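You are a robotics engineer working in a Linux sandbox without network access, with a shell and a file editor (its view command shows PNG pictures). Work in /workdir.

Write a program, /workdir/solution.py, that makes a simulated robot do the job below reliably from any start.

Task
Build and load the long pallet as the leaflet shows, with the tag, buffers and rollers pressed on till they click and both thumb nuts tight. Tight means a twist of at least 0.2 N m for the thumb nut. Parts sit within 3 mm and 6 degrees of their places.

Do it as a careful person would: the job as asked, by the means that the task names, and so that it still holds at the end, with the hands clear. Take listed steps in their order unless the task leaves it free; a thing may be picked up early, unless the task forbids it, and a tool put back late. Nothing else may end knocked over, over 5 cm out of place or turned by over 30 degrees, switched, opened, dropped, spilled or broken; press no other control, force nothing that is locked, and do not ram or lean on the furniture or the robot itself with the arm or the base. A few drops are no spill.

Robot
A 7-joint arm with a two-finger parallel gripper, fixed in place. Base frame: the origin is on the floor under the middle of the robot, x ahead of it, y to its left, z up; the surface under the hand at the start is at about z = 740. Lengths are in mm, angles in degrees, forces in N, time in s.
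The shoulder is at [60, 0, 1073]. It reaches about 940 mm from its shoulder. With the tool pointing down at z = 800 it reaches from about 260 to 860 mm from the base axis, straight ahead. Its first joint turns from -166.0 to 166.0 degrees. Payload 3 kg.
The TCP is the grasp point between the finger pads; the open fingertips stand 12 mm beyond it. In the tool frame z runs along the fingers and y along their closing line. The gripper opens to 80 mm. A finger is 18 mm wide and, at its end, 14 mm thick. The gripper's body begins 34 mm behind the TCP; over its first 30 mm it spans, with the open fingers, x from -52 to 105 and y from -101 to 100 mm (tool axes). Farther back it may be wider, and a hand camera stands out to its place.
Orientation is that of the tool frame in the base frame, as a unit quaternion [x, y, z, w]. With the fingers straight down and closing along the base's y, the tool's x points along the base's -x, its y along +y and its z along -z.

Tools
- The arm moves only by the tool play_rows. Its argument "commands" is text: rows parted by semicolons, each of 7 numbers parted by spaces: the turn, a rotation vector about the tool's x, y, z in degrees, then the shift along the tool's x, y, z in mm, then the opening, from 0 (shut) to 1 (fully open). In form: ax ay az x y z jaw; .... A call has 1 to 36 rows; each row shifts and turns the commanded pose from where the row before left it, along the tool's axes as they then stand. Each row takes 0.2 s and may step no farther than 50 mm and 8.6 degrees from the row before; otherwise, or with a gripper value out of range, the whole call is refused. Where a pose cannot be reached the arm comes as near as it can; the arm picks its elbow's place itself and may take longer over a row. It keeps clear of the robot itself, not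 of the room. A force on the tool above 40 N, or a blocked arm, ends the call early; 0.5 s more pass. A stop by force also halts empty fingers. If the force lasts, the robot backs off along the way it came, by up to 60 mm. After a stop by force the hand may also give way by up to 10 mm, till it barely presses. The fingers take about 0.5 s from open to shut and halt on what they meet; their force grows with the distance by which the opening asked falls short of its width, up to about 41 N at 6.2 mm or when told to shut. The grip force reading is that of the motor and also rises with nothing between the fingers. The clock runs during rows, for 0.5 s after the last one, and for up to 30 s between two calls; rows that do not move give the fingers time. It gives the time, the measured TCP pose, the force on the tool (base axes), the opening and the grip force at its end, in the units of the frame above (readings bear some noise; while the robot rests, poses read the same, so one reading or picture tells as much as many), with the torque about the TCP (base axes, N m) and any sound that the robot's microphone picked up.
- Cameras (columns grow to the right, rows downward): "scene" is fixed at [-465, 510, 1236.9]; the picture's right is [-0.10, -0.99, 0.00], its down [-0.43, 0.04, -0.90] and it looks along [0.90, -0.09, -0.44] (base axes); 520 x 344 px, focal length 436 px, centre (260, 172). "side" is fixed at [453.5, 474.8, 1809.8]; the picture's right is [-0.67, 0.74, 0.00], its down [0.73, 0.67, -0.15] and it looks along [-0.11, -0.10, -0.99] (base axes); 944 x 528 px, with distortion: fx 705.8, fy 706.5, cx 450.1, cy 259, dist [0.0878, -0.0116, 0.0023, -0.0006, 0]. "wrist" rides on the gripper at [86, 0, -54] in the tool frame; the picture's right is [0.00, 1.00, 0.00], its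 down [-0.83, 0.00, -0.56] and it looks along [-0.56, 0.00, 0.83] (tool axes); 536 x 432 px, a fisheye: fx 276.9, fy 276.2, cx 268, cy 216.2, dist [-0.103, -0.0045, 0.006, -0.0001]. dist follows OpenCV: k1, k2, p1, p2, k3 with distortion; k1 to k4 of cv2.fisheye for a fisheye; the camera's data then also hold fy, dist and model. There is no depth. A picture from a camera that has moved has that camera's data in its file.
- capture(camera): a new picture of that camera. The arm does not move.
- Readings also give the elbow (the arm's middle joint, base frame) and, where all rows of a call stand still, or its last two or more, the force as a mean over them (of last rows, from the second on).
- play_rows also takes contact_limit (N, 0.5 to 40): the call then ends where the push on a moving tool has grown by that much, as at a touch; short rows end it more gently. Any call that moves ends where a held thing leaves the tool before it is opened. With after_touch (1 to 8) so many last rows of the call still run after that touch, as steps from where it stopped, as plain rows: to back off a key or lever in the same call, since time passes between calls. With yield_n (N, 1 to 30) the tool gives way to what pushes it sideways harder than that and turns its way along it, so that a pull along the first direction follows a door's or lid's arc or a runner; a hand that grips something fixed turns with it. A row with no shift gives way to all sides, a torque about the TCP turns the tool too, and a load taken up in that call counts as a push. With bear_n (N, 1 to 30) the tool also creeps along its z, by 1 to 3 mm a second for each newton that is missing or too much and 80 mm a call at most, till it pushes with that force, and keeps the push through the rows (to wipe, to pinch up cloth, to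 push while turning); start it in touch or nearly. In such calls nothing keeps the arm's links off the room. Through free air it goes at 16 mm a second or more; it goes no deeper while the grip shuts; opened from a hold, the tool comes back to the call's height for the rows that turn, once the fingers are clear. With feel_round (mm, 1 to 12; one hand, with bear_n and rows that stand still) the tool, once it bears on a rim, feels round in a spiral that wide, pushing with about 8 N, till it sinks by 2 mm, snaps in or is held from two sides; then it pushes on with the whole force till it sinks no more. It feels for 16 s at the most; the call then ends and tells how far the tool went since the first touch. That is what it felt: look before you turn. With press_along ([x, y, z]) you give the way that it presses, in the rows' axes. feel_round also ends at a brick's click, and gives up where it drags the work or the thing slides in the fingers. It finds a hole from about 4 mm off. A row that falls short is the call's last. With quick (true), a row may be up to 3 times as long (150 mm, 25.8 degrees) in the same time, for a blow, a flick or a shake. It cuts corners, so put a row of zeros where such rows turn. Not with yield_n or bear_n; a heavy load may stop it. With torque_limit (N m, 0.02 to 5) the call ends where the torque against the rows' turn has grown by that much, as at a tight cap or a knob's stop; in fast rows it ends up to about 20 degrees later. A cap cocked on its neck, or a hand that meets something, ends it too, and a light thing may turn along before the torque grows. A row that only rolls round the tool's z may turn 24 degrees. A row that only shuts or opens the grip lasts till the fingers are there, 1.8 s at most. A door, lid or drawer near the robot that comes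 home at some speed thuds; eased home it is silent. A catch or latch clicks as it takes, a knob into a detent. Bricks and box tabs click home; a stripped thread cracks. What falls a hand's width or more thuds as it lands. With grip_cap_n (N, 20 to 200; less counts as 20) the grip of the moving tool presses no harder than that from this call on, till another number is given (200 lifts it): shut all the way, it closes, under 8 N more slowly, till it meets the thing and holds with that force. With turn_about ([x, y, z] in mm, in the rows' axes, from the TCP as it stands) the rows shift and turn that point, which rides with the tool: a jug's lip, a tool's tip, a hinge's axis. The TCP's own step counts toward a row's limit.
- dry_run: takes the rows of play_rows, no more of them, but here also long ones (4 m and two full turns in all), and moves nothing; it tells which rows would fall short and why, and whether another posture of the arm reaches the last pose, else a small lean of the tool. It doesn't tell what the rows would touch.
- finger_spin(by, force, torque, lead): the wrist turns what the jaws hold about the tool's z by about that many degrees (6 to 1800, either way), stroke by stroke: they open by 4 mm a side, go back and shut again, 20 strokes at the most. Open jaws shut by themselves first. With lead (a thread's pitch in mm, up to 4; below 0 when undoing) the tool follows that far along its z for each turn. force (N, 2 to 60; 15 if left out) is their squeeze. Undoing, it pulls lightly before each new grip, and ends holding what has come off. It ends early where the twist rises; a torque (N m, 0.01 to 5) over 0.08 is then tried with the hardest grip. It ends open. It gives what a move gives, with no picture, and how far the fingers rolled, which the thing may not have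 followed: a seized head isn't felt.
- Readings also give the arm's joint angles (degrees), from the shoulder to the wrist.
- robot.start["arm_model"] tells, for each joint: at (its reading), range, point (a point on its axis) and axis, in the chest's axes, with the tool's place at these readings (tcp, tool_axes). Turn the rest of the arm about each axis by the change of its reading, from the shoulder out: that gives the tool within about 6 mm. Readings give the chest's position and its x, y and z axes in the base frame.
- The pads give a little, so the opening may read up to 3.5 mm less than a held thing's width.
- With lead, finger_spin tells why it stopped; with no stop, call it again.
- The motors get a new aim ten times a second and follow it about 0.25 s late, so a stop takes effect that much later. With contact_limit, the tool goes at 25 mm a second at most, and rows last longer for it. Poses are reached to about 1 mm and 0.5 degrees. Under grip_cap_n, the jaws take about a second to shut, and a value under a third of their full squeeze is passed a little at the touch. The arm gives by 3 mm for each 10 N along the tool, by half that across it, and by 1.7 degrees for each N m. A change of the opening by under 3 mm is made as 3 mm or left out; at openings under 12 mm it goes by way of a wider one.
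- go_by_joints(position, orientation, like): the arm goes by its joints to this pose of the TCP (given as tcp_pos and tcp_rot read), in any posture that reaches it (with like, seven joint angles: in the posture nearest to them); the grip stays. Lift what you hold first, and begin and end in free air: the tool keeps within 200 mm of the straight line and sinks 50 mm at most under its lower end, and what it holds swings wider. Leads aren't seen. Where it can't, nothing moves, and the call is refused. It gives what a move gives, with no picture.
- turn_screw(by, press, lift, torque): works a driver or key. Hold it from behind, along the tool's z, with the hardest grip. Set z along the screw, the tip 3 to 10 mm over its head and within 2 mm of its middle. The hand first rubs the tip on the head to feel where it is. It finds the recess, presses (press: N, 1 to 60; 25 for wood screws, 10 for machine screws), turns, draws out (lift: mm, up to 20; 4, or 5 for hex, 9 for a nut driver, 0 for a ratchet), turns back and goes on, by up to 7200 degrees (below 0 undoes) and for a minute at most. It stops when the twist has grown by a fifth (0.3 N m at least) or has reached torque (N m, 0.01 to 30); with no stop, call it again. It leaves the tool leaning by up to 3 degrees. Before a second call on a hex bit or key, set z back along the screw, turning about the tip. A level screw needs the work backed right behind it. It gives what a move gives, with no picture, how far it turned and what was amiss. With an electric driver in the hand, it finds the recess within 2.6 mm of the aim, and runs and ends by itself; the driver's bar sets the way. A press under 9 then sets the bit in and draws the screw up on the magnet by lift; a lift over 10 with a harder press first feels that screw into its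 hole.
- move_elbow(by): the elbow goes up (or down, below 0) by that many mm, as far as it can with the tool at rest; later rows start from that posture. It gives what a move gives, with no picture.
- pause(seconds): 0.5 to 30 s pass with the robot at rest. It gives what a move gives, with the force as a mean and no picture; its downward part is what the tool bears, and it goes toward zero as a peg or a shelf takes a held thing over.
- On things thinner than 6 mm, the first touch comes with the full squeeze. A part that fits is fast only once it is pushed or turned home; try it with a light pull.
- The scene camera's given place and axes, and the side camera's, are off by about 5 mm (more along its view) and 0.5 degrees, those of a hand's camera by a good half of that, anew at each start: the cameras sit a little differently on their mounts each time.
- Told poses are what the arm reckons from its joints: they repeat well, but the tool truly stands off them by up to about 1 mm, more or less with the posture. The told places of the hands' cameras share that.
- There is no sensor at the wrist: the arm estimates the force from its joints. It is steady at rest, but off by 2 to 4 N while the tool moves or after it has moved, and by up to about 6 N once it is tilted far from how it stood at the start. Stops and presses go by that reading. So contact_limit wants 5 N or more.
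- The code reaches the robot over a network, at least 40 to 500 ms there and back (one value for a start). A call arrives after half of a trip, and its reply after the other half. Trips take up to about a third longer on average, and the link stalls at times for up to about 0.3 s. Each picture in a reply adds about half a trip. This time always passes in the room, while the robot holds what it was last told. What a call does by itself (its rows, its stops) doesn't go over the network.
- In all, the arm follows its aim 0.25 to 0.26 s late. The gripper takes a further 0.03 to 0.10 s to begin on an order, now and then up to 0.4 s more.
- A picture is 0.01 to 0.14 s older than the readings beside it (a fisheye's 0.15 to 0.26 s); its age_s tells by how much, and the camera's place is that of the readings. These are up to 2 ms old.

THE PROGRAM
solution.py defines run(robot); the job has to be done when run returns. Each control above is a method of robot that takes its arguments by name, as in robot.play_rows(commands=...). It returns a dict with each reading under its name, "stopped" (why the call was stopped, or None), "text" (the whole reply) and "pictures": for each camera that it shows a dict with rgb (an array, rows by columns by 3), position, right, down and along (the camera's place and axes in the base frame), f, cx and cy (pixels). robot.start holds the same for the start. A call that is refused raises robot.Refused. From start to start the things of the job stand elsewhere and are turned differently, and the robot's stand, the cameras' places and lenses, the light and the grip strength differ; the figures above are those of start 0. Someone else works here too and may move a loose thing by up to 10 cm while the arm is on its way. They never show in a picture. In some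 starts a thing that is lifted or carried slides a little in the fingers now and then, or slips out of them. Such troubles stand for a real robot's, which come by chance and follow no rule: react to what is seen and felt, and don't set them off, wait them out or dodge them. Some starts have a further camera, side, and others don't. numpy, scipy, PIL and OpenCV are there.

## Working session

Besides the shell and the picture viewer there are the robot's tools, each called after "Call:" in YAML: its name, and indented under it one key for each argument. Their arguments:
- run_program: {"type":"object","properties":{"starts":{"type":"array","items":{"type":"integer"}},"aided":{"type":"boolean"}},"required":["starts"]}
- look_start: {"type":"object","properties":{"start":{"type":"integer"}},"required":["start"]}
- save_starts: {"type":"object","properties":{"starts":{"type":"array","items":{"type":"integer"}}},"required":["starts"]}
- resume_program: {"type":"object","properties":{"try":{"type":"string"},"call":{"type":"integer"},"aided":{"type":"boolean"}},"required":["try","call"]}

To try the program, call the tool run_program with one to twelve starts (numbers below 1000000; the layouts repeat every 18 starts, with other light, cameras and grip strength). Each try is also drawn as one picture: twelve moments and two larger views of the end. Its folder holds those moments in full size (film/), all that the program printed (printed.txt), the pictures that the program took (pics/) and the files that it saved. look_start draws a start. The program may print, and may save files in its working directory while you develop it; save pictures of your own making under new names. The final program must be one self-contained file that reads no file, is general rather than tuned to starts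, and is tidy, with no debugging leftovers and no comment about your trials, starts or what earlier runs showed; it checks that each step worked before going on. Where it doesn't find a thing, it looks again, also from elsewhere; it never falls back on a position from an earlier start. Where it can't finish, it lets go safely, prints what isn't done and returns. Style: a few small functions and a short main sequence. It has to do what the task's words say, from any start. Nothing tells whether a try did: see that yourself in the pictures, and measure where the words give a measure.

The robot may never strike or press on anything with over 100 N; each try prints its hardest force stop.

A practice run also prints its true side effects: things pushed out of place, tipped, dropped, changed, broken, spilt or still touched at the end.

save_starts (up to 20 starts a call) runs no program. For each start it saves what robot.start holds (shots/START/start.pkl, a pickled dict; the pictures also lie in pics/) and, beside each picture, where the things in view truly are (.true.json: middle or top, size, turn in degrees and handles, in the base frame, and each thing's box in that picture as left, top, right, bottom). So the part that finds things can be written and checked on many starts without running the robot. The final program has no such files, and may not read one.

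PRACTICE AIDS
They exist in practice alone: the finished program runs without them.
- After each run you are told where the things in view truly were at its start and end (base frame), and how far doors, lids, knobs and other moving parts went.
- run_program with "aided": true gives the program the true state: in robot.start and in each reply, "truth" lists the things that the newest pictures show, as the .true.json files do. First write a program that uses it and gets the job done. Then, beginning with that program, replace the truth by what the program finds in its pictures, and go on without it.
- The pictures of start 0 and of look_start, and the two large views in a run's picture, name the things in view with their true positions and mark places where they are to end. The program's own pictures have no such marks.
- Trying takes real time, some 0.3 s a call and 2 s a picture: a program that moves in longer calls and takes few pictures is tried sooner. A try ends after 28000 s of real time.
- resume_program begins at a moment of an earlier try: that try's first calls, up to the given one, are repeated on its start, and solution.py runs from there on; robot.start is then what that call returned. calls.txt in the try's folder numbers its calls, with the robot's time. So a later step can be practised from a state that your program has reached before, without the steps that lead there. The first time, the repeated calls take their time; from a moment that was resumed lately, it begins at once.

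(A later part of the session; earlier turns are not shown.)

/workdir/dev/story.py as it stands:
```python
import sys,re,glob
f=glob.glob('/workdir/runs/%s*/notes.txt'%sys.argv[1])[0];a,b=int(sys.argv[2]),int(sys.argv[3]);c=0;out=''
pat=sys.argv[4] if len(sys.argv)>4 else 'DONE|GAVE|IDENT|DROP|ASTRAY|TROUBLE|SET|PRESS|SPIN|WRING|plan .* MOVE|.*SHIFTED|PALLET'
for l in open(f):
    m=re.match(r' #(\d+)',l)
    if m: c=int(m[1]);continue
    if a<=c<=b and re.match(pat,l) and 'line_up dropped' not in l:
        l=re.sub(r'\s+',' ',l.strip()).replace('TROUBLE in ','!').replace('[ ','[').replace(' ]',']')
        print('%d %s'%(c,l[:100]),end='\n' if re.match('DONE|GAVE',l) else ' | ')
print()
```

Call:
run_program:
  starts: [90,91,92,93,94,95,96,97,98,99,100]
  aided: true

```text
start 90: the program ran to its end; ended at 1136 s after 627 calls; force stops 0; side effects: none; picture: runs/020_start90/film.png
truly, at the start (base frame, mm): dowel pin middle [501.0, 296.0, 765.0], turned -45.0 degrees; nest block middle [279.0, 689.0, 756.0], turned -44.0 degrees; terminal strip middle [211.0, 442.0, 756.0], turned 5.0 degrees; dowel pin middle [540.0, 257.0, 765.0], turned -45.0 degrees; nest block middle [187.0, 680.0, 756.0], turned -30.0 degrees; terminal strip middle [99.0, 564.0, 756.0], turned 15.0 degrees; sensor flag middle [537.0, 163.0, 768.0], turned -45.0 degrees; corner roller middle [309.0, 366.0, 755.0], turned -7.0 degrees; corner roller middle [569.0, 359.0, 755.0], turned 57.0 degrees; corner roller middle [582.0, 286.0, 755.0], turned 52.0 degrees; corner roller middle [599.0, 415.0, 755.0], turned -26.0 degrees; end buffer middle [410.0, 245.0, 757.0], turned 87.0 degrees; thumb nut middle [682.0, 350.0, 753.0], turned 153.0 degrees; end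 buffer middle [490.0, 251.0, 757.0], turned 70.0 degrees; thumb nut middle [643.0, 115.0, 748.0], turned -28.0 degrees; data tag middle [585.0, 211.0, 758.0], turned -45.0 degrees
truly, at the end (base frame, mm): dowel pin middle [387.0, 531.0, 773.0], turned -19.0 degrees; nest block middle [389.0, 447.0, 774.0], turned -45.0 degrees; terminal strip middle [389.0, 446.0, 785.0], turned -46.0 degrees; dowel pin middle [346.0, 491.0, 773.0], turned 0.0 degrees; nest block middle [430.0, 488.0, 774.0], turned -45.0 degrees; terminal strip middle [430.0, 488.0, 785.0], turned -45.0 degrees; sensor flag middle [340.0, 453.0, 785.0], turned -46.0 degrees; corner roller middle [365.0, 583.0, 775.0], turned -6.0 degrees; corner roller middle [294.0, 512.0, 775.0], turned 84.0 degrees; corner roller middle [526.0, 422.0, 775.0], turned 72.0 degrees; corner roller middle [456.0, 351.0, 775.0], turned 166.0 degrees; end buffer middle [324.0, 553.0, 775.0], turned 135.0 degrees; thumb nut middle [434.0, 403.0, 793.0], turned -128.0 degrees; end buffer middle [497.0, 381.0, 775.0], turned 135.0 degrees; thumb nut middle [475.0, 444.0, 793.0], turned 16.0 degrees; data tag middle [344.0, 533.0, 767.0], turned 4.0 degrees
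The pallet is built and loaded.

start 91: the program ran to its end; ended at 2039 s after 1194 calls; force stops 0; side effects: none; picture: runs/020_start91/film.png
truly, at the start (base frame, mm): dowel pin middle [536.0, 331.0, 765.0], turned -45.0 degrees; nest block middle [315.0, 725.0, 756.0], turned -44.0 degrees; terminal strip middle [97.0, 605.0, 756.0], turned 18.0 degrees; dowel pin middle [575.0, 292.0, 765.0], turned -45.0 degrees; nest block middle [264.0, 674.0, 756.0], turned -47.0 degrees; terminal strip middle [188.0, 487.0, 752.0], turned -26.0 degrees; sensor flag middle [573.0, 198.0, 768.0], turned -45.0 degrees; corner roller middle [587.0, 369.0, 755.0], turned -31.0 degrees; corner roller middle [667.0, 400.0, 755.0], turned -7.0 degrees; corner roller middle [353.0, 390.0, 755.0], turned 134.0 degrees; corner roller middle [619.0, 336.0, 755.0], turned -45.0 degrees; end buffer middle [530.0, 273.0, 757.0], turned 36.0 degrees; thumb nut middle [708.0, 361.0, 756.0], turned -87.0 degrees; end buffer middle [460.0, 318.0, 757.0], turned 141.0 degrees; thumb nut middle [678.0, 198.0, 748.0], turned 118.0 degrees; data tag middle [621.0, 246.0, 758.0], turned -45.0 degrees
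truly, at the end (base frame, mm): dowel pin middle [423.0, 567.0, 773.0], turned -27.0 degrees; nest block middle [467.0, 522.0, 774.0], turned -45.0 degrees; terminal strip middle [425.0, 481.0, 785.0], turned 134.0 degrees; dowel pin middle [381.0, 525.0, 773.0], turned -84.0 degrees; nest block middle [425.0, 481.0, 774.0], turned -45.0 degrees; terminal strip middle [466.0, 523.0, 785.0], turned -45.0 degrees; sensor flag middle [375.0, 488.0, 785.0], turned -45.0 degrees; corner roller middle [491.0, 386.0, 775.0], turned -28.0 degrees; corner roller middle [400.0, 618.0, 775.0], turned -2.0 degrees; corner roller middle [562.0, 457.0, 775.0], turned 131.0 degrees; corner roller middle [330.0, 547.0, 775.0], turned -15.0 degrees; end buffer middle [359.0, 588.0, 775.0], turned 135.0 degrees; thumb nut middle [510.0, 479.0, 793.0], turned -74.0 degrees; end buffer middle [532.0, 416.0, 775.0], turned 135.0 degrees; thumb nut middle [469.0, 438.0, 793.0], turned 151.0 degrees; data tag middle [379.0, 569.0, 767.0], turned -10.0 degrees
The pallet is built and loaded.

start 92: the program ran to its end; ended at 859 s after 548 calls; force stops 0; side effects: none; picture: runs/020_start92/film.png
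truly, at the start (base frame, mm): dowel pin middle [465.0, 402.0, 765.0], turned -45.0 degrees; nest block middle [244.0, 795.0, 756.0], turned -44.0 degrees; terminal strip middle [179.0, 661.0, 756.0], turned -31.0 degrees; dowel pin middle [504.0, 363.0, 765.0], turned -45.0 degrees; nest block middle [193.0, 745.0, 756.0], turned -47.0 degrees; terminal strip middle [53.0, 634.0, 754.0], turned 32.0 degrees; sensor flag middle [502.0, 269.0, 768.0], turned -45.0 degrees; corner roller middle [448.0, 367.0, 755.0], turned -117.0 degrees; corner roller middle [590.0, 449.0, 755.0], turned -45.0 degrees; corner roller middle [446.0, 634.0, 755.0], turned -40.0 degrees; corner roller middle [554.0, 431.0, 755.0], turned -25.0 degrees; end buffer middle [499.0, 452.0, 757.0], turned -165.0 degrees; thumb nut middle [651.0, 432.0, 756.0], turned 122.0 degrees; end buffer middle [414.0, 322.0, 757.0], turned 76.0 degrees; thumb nut middle [638.0, 295.0, 748.0], turned 53.0 degrees; data tag middle [550.0, 317.0, 758.0], turned -45.0 degrees
truly, at the end (base frame, mm): dowel pin middle [310.0, 596.0, 773.0], turned -28.0 degrees; nest block middle [354.0, 552.0, 774.0], turned -45.0 degrees; terminal strip middle [354.0, 553.0, 785.0], turned -45.0 degrees; dowel pin middle [352.0, 637.0, 773.0], turned -24.0 degrees; nest block middle [396.0, 593.0, 774.0], turned -45.0 degrees; terminal strip middle [396.0, 594.0, 785.0], turned 135.0 degrees; sensor flag middle [304.0, 559.0, 785.0], turned -45.0 degrees; corner roller middle [420.0, 457.0, 775.0], turned -109.0 degrees; corner roller middle [491.0, 528.0, 775.0], turned -35.0 degrees; corner roller middle [330.0, 689.0, 775.0], turned -38.0 degrees; corner roller middle [259.0, 618.0, 775.0], turned 0.0 degrees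; end buffer middle [461.0, 487.0, 775.0], turned 135.0 degrees; thumb nut middle [439.0, 549.0, 793.0], turned 136.0 degrees; end buffer middle [289.0, 659.0, 775.0], turned 136.0 degrees; thumb nut middle [398.0, 508.0, 793.0], turned 96.0 degrees; data tag middle [308.0, 639.0, 767.0], turned -38.0 degrees
The pallet is built and loaded.

start 93: the program ran to its end; ended at 1815 s after 915 calls; force stops 0; side effects: none; picture: runs/020_start93/film.png
truly, at the start (base frame, mm): dowel pin middle [430.0, 366.0, 765.0], turned -45.0 degrees; nest block middle [209.0, 760.0, 756.0], turned -44.0 degrees; terminal strip middle [110.0, 661.0, 756.0], turned -48.0 degrees; dowel pin middle [469.0, 327.0, 765.0], turned -45.0 degrees; nest block middle [158.0, 709.0, 756.0], turned -47.0 degrees; terminal strip middle [-1.0, 641.0, 756.0], turned 122.0 degrees; sensor flag middle [467.0, 233.0, 768.0], turned -45.0 degrees; corner roller middle [434.0, 410.0, 755.0], turned 22.0 degrees; corner roller middle [572.0, 431.0, 755.0], turned 161.0 degrees; corner roller middle [353.0, 346.0, 755.0], turned -51.0 degrees; corner roller middle [521.0, 441.0, 755.0], turned -141.0 degrees; end buffer middle [532.0, 482.0, 757.0], turned -127.0 degrees; thumb nut middle [631.0, 365.0, 756.0], turned 141.0 degrees; end buffer middle [383.0, 310.0, 757.0], turned 10.0 degrees; thumb nut middle [537.0, 165.0, 748.0], turned -134.0 degrees; data tag middle [515.0, 281.0, 758.0], turned -45.0 degrees
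truly, at the end (base frame, mm): dowel pin middle [275.0, 561.0, 773.0], turned -19.0 degrees; nest block middle [319.0, 517.0, 774.0], turned -45.0 degrees; terminal strip middle [319.0, 517.0, 785.0], turned -45.0 degrees; dowel pin middle [316.0, 602.0, 773.0], turned -9.0 degrees; nest block middle [360.0, 559.0, 774.0], turned -45.0 degrees; terminal strip middle [360.0, 560.0, 785.0], turned 135.0 degrees; sensor flag middle [268.0, 523.0, 785.0], turned -45.0 degrees; corner roller middle [384.0, 422.0, 775.0], turned 59.0 degrees; corner roller middle [223.0, 583.0, 775.0], turned 174.0 degrees; corner roller middle [294.0, 654.0, 775.0], turned -39.0 degrees; corner roller middle [455.0, 492.0, 775.0], turned -133.0 degrees; end buffer middle [253.0, 624.0, 775.0], turned -45.0 degrees; thumb nut middle [404.0, 514.0, 793.0], turned 158.0 degrees; end buffer middle [426.0, 451.0, 775.0], turned -45.0 degrees; thumb nut middle [363.0, 473.0, 793.0], turned 6.0 degrees; data tag middle [273.0, 604.0, 767.0], turned -3.0 degrees
The pallet is built and loaded.

start 94: the program ran to its end; ended at 1470 s after 846 calls; force stops 0; side effects: twin nut on the floor; picture: runs/020_start94/film.png
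truly, at the start (base frame, mm): dowel pin middle [501.0, 437.0, 765.0], turned -45.0 degrees; nest block middle [279.0, 831.0, 756.0], turned -43.0 degrees; terminal strip middle [180.0, 732.0, 756.0], turned -48.0 degrees; dowel pin middle [540.0, 398.0, 765.0], turned -45.0 degrees; nest block middle [228.0, 780.0, 756.0], turned -47.0 degrees; terminal strip middle [181.0, 591.0, 755.0], turned 89.0 degrees; sensor flag middle [537.0, 304.0, 768.0], turned -45.0 degrees; corner roller middle [582.0, 500.0, 755.0], turned -43.0 degrees; corner roller middle [422.0, 400.0, 755.0], turned -112.0 degrees; corner roller middle [344.0, 468.0, 755.0], turned 123.0 degrees; corner roller middle [545.0, 453.0, 755.0], turned -102.0 degrees; end buffer middle [587.0, 564.0, 757.0], turned 42.0 degrees; thumb nut middle [694.0, 402.0, 756.0], turned -31.0 degrees; end buffer middle [470.0, 326.0, 757.0], turned 149.0 degrees; thumb nut middle [511.0, 248.0, 753.0], turned 137.0 degrees; data tag middle [585.0, 352.0, 758.0], turned -45.0 degrees
truly, at the end (base frame, mm): dowel pin middle [345.0, 632.0, 773.0], turned -16.0 degrees; nest block middle [389.0, 588.0, 774.0], turned -45.0 degrees; terminal strip middle [389.0, 588.0, 785.0], turned -44.0 degrees; dowel pin middle [386.0, 672.0, 773.0], turned -33.0 degrees; nest block middle [430.0, 629.0, 774.0], turned -45.0 degrees; terminal strip middle [430.0, 628.0, 785.0], turned 135.0 degrees; sensor flag middle [339.0, 595.0, 785.0], turned -45.0 degrees; corner roller middle [526.0, 563.0, 775.0], turned -40.0 degrees; corner roller middle [455.0, 492.0, 775.0], turned -28.0 degrees; corner roller middle [365.0, 724.0, 775.0], turned 128.0 degrees; corner roller middle [294.0, 654.0, 775.0], turned -79.0 degrees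; end buffer middle [324.0, 695.0, 775.0], turned 135.0 degrees; thumb nut middle [433.0, 544.0, 793.0], turned 4.0 degrees; end buffer middle [496.0, 522.0, 775.0], turned 135.0 degrees; thumb nut middle [-1324.0, 1177.0, 13.0], turned 158.0 degrees; data tag middle [343.0, 675.0, 767.0], turned -29.0 degrees
The pallet is built and loaded.

start 95: the program ran to its end; ended at 2384 s after 1258 calls; force stops 0; side effects: none; picture: runs/020_start95/film.png
truly, at the start (base frame, mm): dowel pin middle [571.0, 366.0, 765.0], turned -45.0 degrees; nest block middle [367.0, 777.0, 756.0], turned -47.0 degrees; terminal strip middle [252.0, 559.0, 756.0], turned -54.0 degrees; dowel pin middle [610.0, 327.0, 765.0], turned -45.0 degrees; nest block middle [339.0, 729.0, 756.0], turned -45.0 degrees; terminal strip middle [127.0, 641.0, 755.0], turned -82.0 degrees; sensor flag middle [608.0, 233.0, 768.0], turned -45.0 degrees; corner roller middle [408.0, 397.0, 755.0], turned 45.0 degrees; corner roller middle [697.0, 414.0, 755.0], turned -45.0 degrees; corner roller middle [615.0, 410.0, 755.0], turned -45.0 degrees; corner roller middle [538.0, 327.0, 755.0], turned -25.0 degrees; end buffer middle [490.0, 317.0, 757.0], turned 51.0 degrees; thumb nut middle [566.0, 213.0, 756.0], turned -147.0 degrees; end buffer middle [562.0, 279.0, 757.0], turned -45.0 degrees; thumb nut middle [690.0, 190.0, 748.0], turned -32.0 degrees; data tag middle [656.0, 281.0, 758.0], turned -45.0 degrees
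truly, at the end (base frame, mm): dowel pin middle [417.0, 561.0, 773.0], turned -35.0 degrees; nest block middle [367.0, 777.0, 756.0], turned -47.0 degrees; terminal strip middle [252.0, 559.0, 756.0], turned -54.0 degrees; dowel pin middle [458.0, 602.0, 773.0], turned -15.0 degrees; nest block middle [339.0, 729.0, 756.0], turned -45.0 degrees; terminal strip middle [127.0, 641.0, 755.0], turned -82.0 degrees; sensor flag middle [410.0, 523.0, 785.0], turned -45.0 degrees; corner roller middle [365.0, 583.0, 775.0], turned 56.0 degrees; corner roller middle [597.0, 492.0, 775.0], turned -22.0 degrees; corner roller middle [526.0, 422.0, 775.0], turned -45.0 degrees; corner roller middle [436.0, 653.0, 775.0], turned 2.0 degrees; end buffer middle [395.0, 624.0, 775.0], turned 135.0 degrees; thumb nut middle [566.0, 213.0, 756.0], turned -147.0 degrees; end buffer middle [567.0, 451.0, 775.0], turned -45.0 degrees; thumb nut middle [690.0, 190.0, 748.0], turned -32.0 degrees; data tag middle [414.0, 604.0, 767.0], turned -6.0 degrees
Stopped: the fingers did not close on it.
Not done: dowel, nest block, nest block, thumb nut, thumb nut, blue strip, orange strip.

start 96: the program ran to its end; ended at 1996 s after 1062 calls; force stops 0; side effects: none; picture: runs/020_start96/film.png
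truly, at the start (base frame, mm): dowel pin middle [465.0, 402.0, 765.0], turned -45.0 degrees; nest block middle [255.0, 794.0, 756.0], turned 135.0 degrees; terminal strip middle [169.0, 551.0, 756.0], turned -56.0 degrees; dowel pin middle [504.0, 363.0, 765.0], turned -45.0 degrees; nest block middle [193.0, 745.0, 756.0], turned -47.0 degrees; terminal strip middle [91.0, 627.0, 756.0], turned 0.0 degrees; sensor flag middle [502.0, 269.0, 768.0], turned -45.0 degrees; corner roller middle [491.0, 465.0, 755.0], turned -38.0 degrees; corner roller middle [588.0, 434.0, 755.0], turned -78.0 degrees; corner roller middle [532.0, 446.0, 755.0], turned 109.0 degrees; corner roller middle [344.0, 407.0, 755.0], turned 8.0 degrees; end buffer middle [437.0, 354.0, 757.0], turned 122.0 degrees; thumb nut middle [456.0, 238.0, 749.0], turned 10.0 degrees; end buffer middle [411.0, 310.0, 757.0], turned -142.0 degrees; thumb nut middle [627.0, 209.0, 748.0], turned -36.0 degrees; data tag middle [550.0, 317.0, 758.0], turned -45.0 degrees
truly, at the end (base frame, mm): dowel pin middle [351.0, 637.0, 773.0], turned -30.0 degrees; nest block middle [354.0, 553.0, 774.0], turned 135.0 degrees; terminal strip middle [353.0, 552.0, 785.0], turned -45.0 degrees; dowel pin middle [310.0, 596.0, 773.0], turned -30.0 degrees; nest block middle [395.0, 594.0, 774.0], turned -45.0 degrees; terminal strip middle [394.0, 594.0, 785.0], turned -45.0 degrees; sensor flag middle [304.0, 558.0, 785.0], turned -45.0 degrees; corner roller middle [420.0, 457.0, 775.0], turned -1.0 degrees; corner roller middle [491.0, 528.0, 775.0], turned -66.0 degrees; corner roller middle [259.0, 618.0, 775.0], turned 142.0 degrees; corner roller middle [329.0, 689.0, 775.0], turned 28.0 degrees;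 end buffer middle [461.0, 487.0, 775.0], turned 135.0 degrees; thumb nut middle [398.0, 508.0, 793.0], turned 43.0 degrees; end buffer middle [288.0, 659.0, 775.0], turned -45.0 degrees; thumb nut middle [439.0, 549.0, 793.0], turned 6.0 degrees; data tag middle [308.0, 639.0, 767.0], turned -3.0 degrees
The pallet is built and loaded.

start 97: the program crashed; ended at 3003 s after 1349 calls; force stops 1, the hardest at 40 N; side effects: none; picture: runs/020_start97/film.png
truly, at the start (base frame, mm): dowel pin middle [359.0, 366.0, 765.0], turned -45.0 degrees; nest block middle [138.0, 760.0, 756.0], turned -44.0 degrees; terminal strip middle [50.0, 501.0, 755.0], turned -130.0 degrees; dowel pin middle [398.0, 327.0, 765.0], turned -45.0 degrees; nest block middle [87.0, 709.0, 756.0], turned -47.0 degrees; terminal strip middle [-50.0, 640.0, 756.0], turned 130.0 degrees; sensor flag middle [396.0, 233.0, 768.0], turned -45.0 degrees; corner roller middle [499.0, 418.0, 755.0], turned 41.0 degrees; corner roller middle [417.0, 522.0, 755.0], turned -10.0 degrees; corner roller middle [278.0, 377.0, 755.0], turned -76.0 degrees; corner roller middle [460.0, 430.0, 755.0], turned 139.0 degrees; end buffer middle [407.0, 392.0, 757.0], turned -62.0 degrees; thumb nut middle [547.0, 327.0, 756.0], turned -31.0 degrees; end buffer middle [330.0, 279.0, 757.0], turned -127.0 degrees; thumb nut middle [516.0, 254.0, 748.0], turned 22.0 degrees; data tag middle [444.0, 281.0, 758.0], turned -45.0 degrees
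truly, at the end (base frame, mm): dowel pin middle [205.0, 561.0, 773.0], turned 179.0 degrees; nest block middle [248.0, 517.0, 774.0], turned -45.0 degrees; terminal strip middle [50.0, 501.0, 754.0], turned -130.0 degrees; dowel pin middle [246.0, 601.0, 773.0], turned -18.0 degrees; nest block middle [290.0, 557.0, 774.0], turned -45.0 degrees; terminal strip middle [-50.0, 640.0, 756.0], turned 130.0 degrees; sensor flag middle [198.0, 523.0, 785.0], turned -45.0 degrees; corner roller middle [385.0, 492.0, 775.0], turned 56.0 degrees; corner roller middle [153.0, 582.0, 775.0], turned 8.0 degrees; corner roller middle [224.0, 653.0, 775.0], turned -56.0 degrees; corner roller middle [314.0, 421.0, 775.0], turned 111.0 degrees; end buffer middle [355.0, 451.0, 775.0], turned -46.0 degrees; thumb nut middle [333.0, 514.0, 793.0], turned 0.0 degrees; end buffer middle [183.0, 623.0, 775.0], turned -45.0 degrees; thumb nut middle [324.0, 443.0, 773.0], turned 43.0 degrees; data tag middle [203.0, 604.0, 767.0], turned 81.0 degrees
robot time is up

start 98: the program ran to its end; ended at 898 s after 559 calls; force stops 0; side effects: none; picture: runs/020_start98/film.png
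truly, at the start (base frame, mm): dowel pin middle [501.0, 366.0, 765.0], turned -45.0 degrees; nest block middle [279.0, 760.0, 756.0], turned -44.0 degrees; terminal strip middle [81.0, 681.0, 756.0], turned 149.0 degrees; dowel pin middle [540.0, 327.0, 765.0], turned -45.0 degrees; nest block middle [228.0, 709.0, 756.0], turned -47.0 degrees; terminal strip middle [158.0, 539.0, 754.0], turned -61.0 degrees; sensor flag middle [537.0, 233.0, 768.0], turned -45.0 degrees; corner roller middle [337.0, 406.0, 755.0], turned 21.0 degrees; corner roller middle [481.0, 602.0, 755.0], turned -104.0 degrees; corner roller middle [574.0, 455.0, 755.0], turned -79.0 degrees; corner roller middle [629.0, 426.0, 755.0], turned -155.0 degrees; end buffer middle [435.0, 327.0, 757.0], turned -9.0 degrees; thumb nut middle [679.0, 399.0, 756.0], turned 160.0 degrees; end buffer middle [491.0, 279.0, 757.0], turned -45.0 degrees; thumb nut middle [557.0, 191.0, 756.0], turned 129.0 degrees; data tag middle [585.0, 281.0, 758.0], turned -45.0 degrees
truly, at the end (base frame, mm): dowel pin middle [346.0, 561.0, 773.0], turned -30.0 degrees; nest block middle [390.0, 517.0, 774.0], turned -45.0 degrees; terminal strip middle [390.0, 516.0, 785.0], turned 135.0 degrees; dowel pin middle [387.0, 602.0, 773.0], turned -16.0 degrees; nest block middle [430.0, 558.0, 774.0], turned -45.0 degrees; terminal strip middle [430.0, 558.0, 785.0], turned -45.0 degrees; sensor flag middle [339.0, 524.0, 785.0], turned 135.0 degrees; corner roller middle [365.0, 654.0, 775.0], turned 39.0 degrees; corner roller middle [455.0, 421.0, 775.0], turned -104.0 degrees; corner roller middle [526.0, 492.0, 775.0], turned -73.0 degrees; corner roller middle [294.0, 583.0, 775.0], turned -135.0 degrees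; end buffer middle [324.0, 624.0, 775.0], turned 135.0 degrees; thumb nut middle [474.0, 514.0, 793.0], turned 177.0 degrees; end buffer middle [496.0, 451.0, 775.0], turned -45.0 degrees; thumb nut middle [433.0, 473.0, 793.0], turned 156.0 degrees; data tag middle [344.0, 604.0, 767.0], turned 4.0 degrees
The pallet is built and loaded.

start 99: the program ran to its end; ended at 1417 s after 788 calls; force stops 0; side effects: none; picture: runs/020_start99/film.png
truly, at the start (base frame, mm): dowel pin middle [607.0, 402.0, 765.0], turned -45.0 degrees; nest block middle [385.0, 795.0, 756.0], turned -44.0 degrees; terminal strip middle [211.0, 690.0, 756.0], turned -134.0 degrees; dowel pin middle [646.0, 363.0, 765.0], turned -45.0 degrees; nest block middle [330.0, 689.0, 756.0], turned -140.0 degrees; terminal strip middle [288.0, 543.0, 754.0], turned 49.0 degrees; sensor flag middle [643.0, 269.0, 768.0], turned -45.0 degrees; corner roller middle [707.0, 516.0, 755.0], turned 118.0 degrees; corner roller middle [674.0, 487.0, 755.0], turned -82.0 degrees; corner roller middle [605.0, 349.0, 755.0], turned 142.0 degrees; corner roller middle [665.0, 396.0, 755.0], turned 95.0 degrees; end buffer middle [431.0, 441.0, 757.0], turned -26.0 degrees; thumb nut middle [754.0, 405.0, 756.0], turned 110.0 degrees; end buffer middle [530.0, 418.0, 757.0], turned 98.0 degrees; thumb nut middle [712.0, 200.0, 748.0], turned -87.0 degrees; data tag middle [692.0, 317.0, 758.0], turned -45.0 degrees
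truly, at the end (base frame, mm): dowel pin middle [493.0, 637.0, 773.0], turned -30.0 degrees; nest block middle [536.0, 593.0, 774.0], turned -45.0 degrees; terminal strip middle [496.0, 552.0, 785.0], turned -45.0 degrees; dowel pin middle [452.0, 596.0, 773.0], turned -8.0 degrees; nest block middle [496.0, 552.0, 774.0], turned 135.0 degrees; terminal strip middle [536.0, 593.0, 785.0], turned 135.0 degrees; sensor flag middle [445.0, 559.0, 785.0], turned -45.0 degrees; corner roller middle [562.0, 457.0, 775.0], turned 112.0 degrees; corner roller middle [632.0, 528.0, 775.0], turned -84.0 degrees; corner roller middle [400.0, 618.0, 775.0], turned 170.0 degrees; corner roller middle [471.0, 689.0, 775.0], turned 122.0 degrees; end buffer middle [430.0, 659.0, 775.0], turned -45.0 degrees; thumb nut middle [540.0, 509.0, 793.0], turned 123.0 degrees; end buffer middle [603.0, 487.0, 775.0], turned 135.0 degrees; thumb nut middle [581.0, 550.0, 793.0], turned -61.0 degrees; data tag middle [450.0, 639.0, 767.0], turned 5.0 degrees
The pallet is built and loaded.

start 100: the program ran to its end; ended at 2796 s after 1420 calls; force stops 4, the hardest at 40 N; side effects: none; picture: runs/020_start100/film.png
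truly, at the start (base frame, mm): dowel pin middle [501.0, 437.0, 765.0], turned -45.0 degrees; nest block middle [279.0, 831.0, 756.0], turned -44.0 degrees; terminal strip middle [86.0, 763.0, 756.0], turned 162.0 degrees; dowel pin middle [540.0, 398.0, 765.0], turned -45.0 degrees; nest block middle [228.0, 780.0, 756.0], turned -47.0 degrees; terminal strip middle [177.0, 629.0, 756.0], turned 160.0 degrees; sensor flag middle [537.0, 304.0, 768.0], turned -45.0 degrees; corner roller middle [403.0, 399.0, 755.0], turned 108.0 degrees; corner roller middle [626.0, 484.0, 755.0], turned -45.0 degrees; corner roller middle [564.0, 421.0, 755.0], turned 143.0 degrees; corner roller middle [596.0, 551.0, 755.0], turned 101.0 degrees; end buffer middle [351.0, 472.0, 757.0], turned -159.0 degrees; thumb nut middle [657.0, 456.0, 756.0], turned -48.0 degrees; end buffer middle [468.0, 413.0, 757.0], turned -49.0 degrees; thumb nut middle [635.0, 253.0, 748.0], turned -37.0 degrees; data tag middle [585.0, 352.0, 758.0], turned -45.0 degrees
truly, at the end (base frame, mm): dowel pin middle [387.0, 672.0, 773.0], turned -26.0 degrees; nest block middle [390.0, 588.0, 774.0], turned -45.0 degrees; terminal strip middle [390.0, 588.0, 785.0], turned 135.0 degrees; dowel pin middle [346.0, 632.0, 773.0], turned -161.0 degrees; nest block middle [430.0, 628.0, 774.0], turned -45.0 degrees; terminal strip middle [430.0, 629.0, 785.0], turned 135.0 degrees; sensor flag middle [340.0, 594.0, 785.0], turned -45.0 degrees; corner roller middle [294.0, 654.0, 775.0], turned 122.0 degrees; corner roller middle [455.0, 492.0, 775.0], turned -90.0 degrees; corner roller middle [526.0, 563.0, 775.0], turned 146.0 degrees; corner roller middle [365.0, 724.0, 775.0], turned 127.0 degrees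; end buffer middle [324.0, 695.0, 775.0], turned -45.0 degrees; thumb nut middle [474.0, 585.0, 793.0], turned -36.0 degrees; end buffer middle [496.0, 522.0, 775.0], turned -45.0 degrees; thumb nut middle [433.0, 544.0, 793.0], turned -6.0 degrees; data tag middle [344.0, 675.0, 767.0], turned 12.0 degrees
The pallet is built and loaded.
```

```bash
cd /workdir; for s in 90 91 92 93 96 98 99; do echo "== $s $(tail -1 runs/020_start$s/notes.txt)"; python3 dev/story.py 020_start$s 0 9999 'GAVE|IDENT|DROP|ASTRAY|TROUBLE|PALLET|NOWAY|DRAG' | sed 's/!line_up//g; s/\.[0-9]\([] ]\)/\1/g'; done
```

```text
== 90 MEMORY 449 cpu 230
120 DROP roller 9 of 11 | 155 IDENT roller at [113 50 10] tilt 0 trust 0.70 | 201 DROP roller 8 of 12 | 236 IDENT roller at [166 -29 -9] tilt 0 trust 0.76 | 357 DROP nest block 14 of 16 | 392 IDENT nest block at [0 -28 8] tilt 0 trust 0.58 | 415 !approach it was not where it had been seen | 453 IDENT thumb nut at [472 -90 -17.] tilt 0 trust 0.77 | 555 DROP orange strip 12 of 14 | 590 IDENT orange strip at [1 -27 22] tilt 2 trust 0.77 | 
== 91 MEMORY 422 cpu 410
42 DROP tag 16 of 20 | 77 IDENT tag at [-58 15. 10.] tilt 91 trust 0.59 | 140 !approach it was not where it had been seen | 175 IDENT buffer at [68 -122 -8] tilt 0 trust 0.75 | 186 DROP buffer 3 of 11 | 221 IDENT buffer at [70 -122. -9] tilt 1 trust 0.71 | 264 DROP roller 12 of 14 | 299 IDENT roller at [114 49 10] tilt 0 trust 0.65 | 361 DROP flag 26 of 29 | 396 IDENT flag at [-24 -90 -15] tilt 88 trust 0.73 | 396 NOWAY flag at [-24 -90 -15] | 398 NOWAY flag at [-24 -91 -15] | 401 DRAG by [-31. 18. 0.] | 401 !approach there was no room to grip it | 438 IDENT flag at [-40 -93 -15] tilt 89 trust 0.75 | 438 NOWAY flag at [-40 -93 -15] | 440 NOWAY flag at [-40 -93 -15] | 443 DRAG by [-36. 0. 0.]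 | 443 !approach there was no room to grip it | 478 IDENT flag at [-56 -107 -15] tilt 89 trust 0.74 | 489  the part slipped out of the fingers | 524 IDENT flag at [-47 -105 -15] tilt 88 trust 0.71 | 609 !set_down the part slipped out of the fingers | 644 IDENT flag at [42 -123 -15] tilt 89 trust 0.74 | 683 !set_down the part slipped out of the fingers | 718 IDENT flag at [38 -120 -15] tilt 89 trust 0.74 | 800 DROP dowel 7 of 17 | 835 IDENT dowel at [160 -44 -14] tilt 89 trust 0.55 | 940 DROP nest block 9 of 13 | 975 IDENT nest block at [-80 52 20] tilt 9 trust 0.59 | 1005 DROP nest block 12 of 16 | 1040 IDENT nest block at [-18 -28 24] tilt 12 trust 0.61 | 1129 DROP orange strip 17 of 19 | 1164 IDENT orange strip at [-311 -186 -11] tilt 7 trust 0.74 | 
== 92 MEMORY 444 cpu 178
42 DROP tag 11 of 20 | 77 IDENT tag at [62 59 10.] tilt 89 trust 0.62 | 104  it can't be fitted as it is held | 405  the part slipped out of the fingers | 440 IDENT thumb nut at [303 -15 -9] tilt 0 trust 0.75 | 467 DROP blue strip 19 of 21 | 502 IDENT blue strip at [-2 26 24] tilt 0 trust 0.73 | 
== 93 MEMORY 472 cpu 405
90 !sight the part was not seen in the fingers | 227 DROP roller 2 of 10 | 262 IDENT roller at [-107 -15 9] tilt 87 trust 0.21 | 268 IDENT roller at [-109 54 -4] tilt 27 trust 0.42 | 274 IDENT roller at [172 -147 -10] tilt 63 trust 0.21 | 280 IDENT roller at [209 77 -9] tilt 66 trust 0.14 | 280 NOWAY roller at [-109 54 -4] | 282 NOWAY roller at [-110. 53 -4] | 282 !approach there was no room to grip it | 321 IDENT roller at [-112. -7 3] tilt 66 trust 0.11 | 327 IDENT roller at [-106 49 -3] tilt 41 trust 0.36 | 333 IDENT roller at [142 -2. -3] tilt 58 trust 0.27 | 339 IDENT roller at [172 -147 -10] tilt 63 trust 0.20 | 339 NOWAY roller at [-106 49 -3] | 341 NOWAY roller at [-106 49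 -3] | 341 !approach there was no room to grip it | 376 IDENT roller at [-108. -16 15] tilt 50 trust 0.24 | 382 IDENT roller at [-106 47 -4] tilt 71 trust 0.28 | 388 IDENT roller at [171 -147 -11] tilt 63 trust 0.21 | 394 IDENT roller at [170 75 -16] tilt 68 trust 0.22 | 478 DROP dowel 11 of 15 | 515 IDENT dowel at [-34. -31 17] tilt 0 trust 0.59 | 568 DROP nest block 13 of 16 | 603 IDENT nest block at [-82 6 88] tilt 71 trust 0.15 | 609 IDENT nest block at [56 29 7] tilt 131 trust 0.22 | 615 IDENT nest block at [-95 -19 3] tilt 89 trust 0.15 | 621 IDENT nest block at [-209 -32 4] tilt 93 trust 0.03 | 671 DROP thumb nut 17 of 20 | 706 IDENT thumb nut at [98 14 8] tilt 179 trust 0.68 | 706 NOWAY thumb nut at [98 14 8] | 711 NOWAY thumb nut at [98. 14 8] | 714 DRAG by [0. 36. 0.] | 714 !approach there was no room to grip it | 751 IDENT thumb nut at [89 26. 8] tilt 179 trust 0.68 | 822 DROP blue strip 12 of 20 | 859 IDENT blue strip at [-117 -35 23] tilt 16 trust 0.76 | 
== 96 MEMORY 410 cpu 515
69 DROP buffer 7 of 19 | 104 IDENT buffer at [108 -108 -8] tilt 0 trust 0.63 | 230  the part slipped out of the fingers | 265 IDENT flag at [-17 -67 2] tilt 18 trust 0.52 | 271 IDENT flag at [218 -154 -8.] tilt 77 trust 0.03 | 277 IDENT flag at [-105 -11 10] tilt 3 trust 0.31 | 283 IDENT flag at [-105 46 19] tilt 19 trust 0.34 | 283 NOWAY flag at [-17 -67 2] | 285 NOWAY flag at [-17 -67 2] | 288 DRAG by [-36. 0. 0.] | 288 !approach there was no room to grip it | 323 IDENT flag at [-33 -100 -15] tilt 89 trust 0.67 | 522 DROP blue strip 12 of 18 | 557 IDENT blue strip at [-69 22 29] tilt 126 trust 0.56 | 557 NOWAY blue strip at [-69 22 29] | 559 NOWAY blue strip at [-70 22. 29] | 562 DRAG by [-36. 0. 0.] | 562 !approach there was no room to grip it | 597 IDENT blue strip at [-67 12 24.]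 tilt 148 trust 0.73 | 597 NOWAY blue strip at [-67 12 24.] | 599 NOWAY blue strip at [-68. 13. 23] | 602 DRAG by [-36. 0. 0.] | 602 !approach there was no room to grip it | 637 IDENT blue strip at [-67 13 23] tilt 149 trust 0.69 | 637 NOWAY blue strip at [-67 13 23] | 639 NOWAY blue strip at [-67 13 23] | 642 DRAG by [-36. 0. 0.] | 642 !approach there was no room to grip it | 677 IDENT blue strip at [-67 13 23] tilt 148 trust 0.74 | 677 NOWAY blue strip at [-67 13 23] | 679 NOWAY blue strip at [-67 13 23] | 682 DRAG by [-18. -31. 0.] | 682 !approach there was no room to grip it | 717 IDENT blue strip at [-65 12 23] tilt 148 trust 0.71 | 717 NOWAY blue strip at [-65 12 23] | 719 NOWAY blue strip at [-66. 12 23] | 722 DRAG by [-18. -31. 0.] | 722 !approach there was no room to grip it | 757 IDENT blue strip at [-63 12 23] tilt 148 trust 0.75 | 757 NOWAY blue strip at [-63 12 23] | 759 NOWAY blue strip at [-63 12 23] | 762 DRAG by [-18. -31. 0.] | 762 !approach there was no room to grip it | 799 IDENT blue strip at [-55 -0 21] tilt 88 trust 0.56 | 799 NOWAY blue strip at [-55 -0 21] | 801 NOWAY blue strip at [-55 -0 21] | 804 DRAG by [-36. 0. 0.] | 804 !approach there was no room to grip it | 839 IDENT blue strip at [-69 -15 29] tilt 77 trust 0.57 | 839 NOWAY blue strip at [-69 -15 29] | 841 NOWAY blue strip at [-70 -15 29] | 844 DRAG by [-36. 0. 0.] | 844 !approach there was no room to grip it | 879 IDENT blue strip at [-70 -19 29] tilt 80 trust 0.60 | 879 NOWAY blue strip at [-70 -19 29] | 881 NOWAY blue strip at [-71 -19 29] | 884 DRAG by [-31. -18. 0.] | 884 !approach there was no room to grip it | 921 IDENT blue strip at [-69 -14 27] tilt 25 trust 0.64 | 921 NOWAY blue strip at [-69 -14 27] | 923 NOWAY blue strip at [-69 -14 27] | 926 DRAG by [-18. -31. 0.] | 926 !approach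 there was no room to grip it | 965 IDENT blue strip at [-64 -7 25] tilt 22 trust 0.66 | 996  the part slipped out of the fingers | 1031 IDENT orange strip at [-129 -161 -9] tilt 0 trust 0.62 | 
== 98 MEMORY 429 cpu 167
91 DROP buffer 7 of 12 | 126 IDENT buffer at [151 -31 -8] tilt 0 trust 0.79 | 228  the part slipped out of the fingers | 263 IDENT flag at [267 -117 2] tilt 0 trust 0.60 | 358 DROP nest block 12 of 16 | 393 IDENT nest block at [-16 -19 24.] tilt 12 trust 0.57 | 491 DROP orange strip 17 of 19 | 526 IDENT orange strip at [-332 -131. -9] tilt 0 trust 0.70 | 
== 99 MEMORY 479 cpu 322
224 DROP dowel 6 of 17 | 259 IDENT dowel at [147. -47 -0] tilt 0 trust 0.58 | 292 DROP nest block 15 of 19 | 327 IDENT nest block at [-9 12 19] tilt 128 trust 0.43 | 333 IDENT nest block at [-167. -14 22] tilt 158 trust 0.05 | 339 IDENT nest block at [130 -2 8] tilt 134 trust 0.18 | 345 IDENT nest block at [61 -133 19.] tilt 125 trust 0.10 | 345 NOWAY nest block at [-9 12 19] | 347 NOWAY nest block at [-9 12 19] | 350 DRAG by [18. -31. 0.] | 350 !approach there was no room to grip it | 385 IDENT nest block at [-4 5 4] tilt 179 trust 0.65 | 425  the part slipped out of the fingers | 460 IDENT nest block at [-239 -26 -9] tilt 0 trust 0.63 | 497 !approach it was not found | 532 IDENT nest block at [65 -80 11] tilt 16 trust 0.60 | 560 DROP thumb nut 5 of 20 | 596 IDENT thumb nut at [365 -109 -17] tilt 0 trust 0.71 | 646 DROP blue strip 16 of 19 | 681 IDENT blue strip at [0 29 20] tilt 0 trust 0.81 | 718 DROP orange strip 4 of 18 | 755 IDENT orange strip at [-297 -132 -9] tilt 0 trust 0.70 | 
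```

```bash
cd /workdir && st(){ python3 dev/story.py 020_start$1 $2 $3 "$4" | sed 's/!line_up//g; s/\.[0-9]\([] ]\)/\1/g; s/cost [0-9]* //g; s/wound -\?[0-9]* //g'; }; echo 95; st 95 200 520 'DONE|GAVE|IDENT|DROP|ASTRAY|TROUBLE|PALLET|NOWAY|DRAG|plan|SET|I dowel' | cut -c1-2500; echo 94;  st 94 400 900 'DONE|GAVE|IDENT|DROP|ASTRAY|TROUBLE|PALLET|NOWAY|DRAG|SET|STOCK'| cut -c1-1800
```

```text
95
200 DONE buffer
201 plan roller (-114, 50, 2) lean 0 open 36 at [188 -109. -10] tilt 0 | 204 plan roller (-114, 50, 2) lean 0 open 36 at [188 -109 -10] tilt 0 | 216 DONE roller
217 plan roller (114, 50, 2) lean 0 open 36 at [241 62 -10] tilt 0 | 220 plan roller (114, 50, 2) lean 0 open 36 at [241 62 -10] tilt 0 | 236 DONE roller
237 plan roller (-114, -50, 2) lean 0 open 36 at [48. -150 -10] tilt 0 | 240 plan roller (-114, -50, 2) lean 0 open 36 at [47 -150 -10] tilt 0 | 256 DONE roller
257 plan roller (114, -50, 2) lean 0 open 36 at [186 2 -10] tilt 0 | 260 plan roller (114, -50, 2) lean 0 open 36 at [185 3 -10] tilt 0 | 276 DONE roller
277 plan flag (-40, -60, 0) lean 0 open 19 at [304 -127 2] tilt 0 | 280 plan flag (-40, -60, 0) lean 0 open 19 at [305. -127 2] tilt 0 | 302 DONE flag
303 plan dowel (-62, 29, -10) lean 0 open 22 at [240 -58 -0] tilt 0 | 306 plan dowel (-62, 29, -10) lean 0 open 22 at [240 -58 -0] tilt 0 | 319 I dowel push6 [-0 0 9.] | 320 I dowel push7 [-0 0 0] | 325 DONE dowel
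326 plan dowel (-62, -29, -10) lean 0 open 22 at [185 -59 -0] tilt 0 | 329 plan dowel (-62, -29, -10) lean 0 open 22 at [184 -58 -0] tilt 0 | 336 DROP dowel 13 of 15 | 371 IDENT dowel at [-110 -18 -1] tilt 86 trust 0.45 | 377 IDENT dowel at [216 -113 16.] tilt 44 trust 0.03 | 383 IDENT dowel at [261 -135 -8] tilt 89 trust 0.04 | 389 IDENT dowel at [-96. 36 24] tilt 37 trust 0.29 | 389 NOWAY dowel at [-110 -18 -1] | 391 NOWAY dowel at [-110 -18 -1] | 391 !approach there was no room to grip it | 426 IDENT dowel at [-111 2. 4] tilt 67 trust 0.21 | 432 IDENT dowel at [224 -132 20] tilt 37 trust 0.04 | 438 IDENT dowel at [259 -142. -17] tilt 89 trust 0.06 | 446 IDENT dowel at [-109 26. -1] tilt 87 trust 0.42 | 446 NOWAY dowel at [-109 26. -1] | 448 NOWAY dowel at [-109 24 -1] | 448 !approach there was no room to grip it | 485 IDENT dowel at [-109 7 -0] tilt 89 trust 0.53 | 491 IDENT dowel at [216 -112 17] tilt 37 trust 0.04 | 497 IDENT dowel at [258 -142 -15] tilt 89 trust 0.04 | 505 IDENT dowel at [-96. 40 10] tilt 37 trust 0.26 | 505 NOWAY dowel at [-109 7 -0] | 507 NOWAY dowel at [-109 5 -0] | 507 !approach there was no room to grip it | 
94
405 DONE flag
431 DONE dowel
453 DONE dowel
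474 DONE nest block
491 SET DOWN at [0 -118 -9] | 511 DONE nest block
533 DONE thumb nut
536 !approach it was not where it had been seen | 571 IDENT thumb nut at [61 29 27] tilt 1 trust 0.00 | 577 IDENT thumb nut at [-91. -3 15] tilt 114 trust 0.23 | 583 IDENT thumb nut at [367 52 -15] tilt 109 trust 0.06 | 590 IDENT thumb nut at [-252. -74 0] tilt 40 trust 0.20 | 608 STOCK ora(-249,-74)0.72 blu(-149,-174)0.67/10 LACKS | 608 !approach it was not found | 647 IDENT thumb nut at [61. 29 33] tilt 178 trust 0.00 | 653 IDENT thumb nut at [-96 -1 -7] tilt 20 trust 0.26 | 659 IDENT thumb nut at [364 51. -6] tilt 117 trust 0.12 | 667 IDENT thumb nut at [-250 -74 4] tilt 66 trust 0.23 | 684 STOCK ora(-249,-74)0.72 blu(-149,-174)0.67/9 thu(59,36)0.54 | 684 NOWAY thumb nut at [59 36 8.] | 694 !sight the part was not seen in the fingers | 700 SET DOWN at [180 29. -3] | 750 DONE thumb nut
769 DONE blue strip
780 DROP orange strip 14 of 16 | 815 IDENT orange strip at [-2 -29 22] tilt 3 trust 0.77 | 835 DONE orange strip
```

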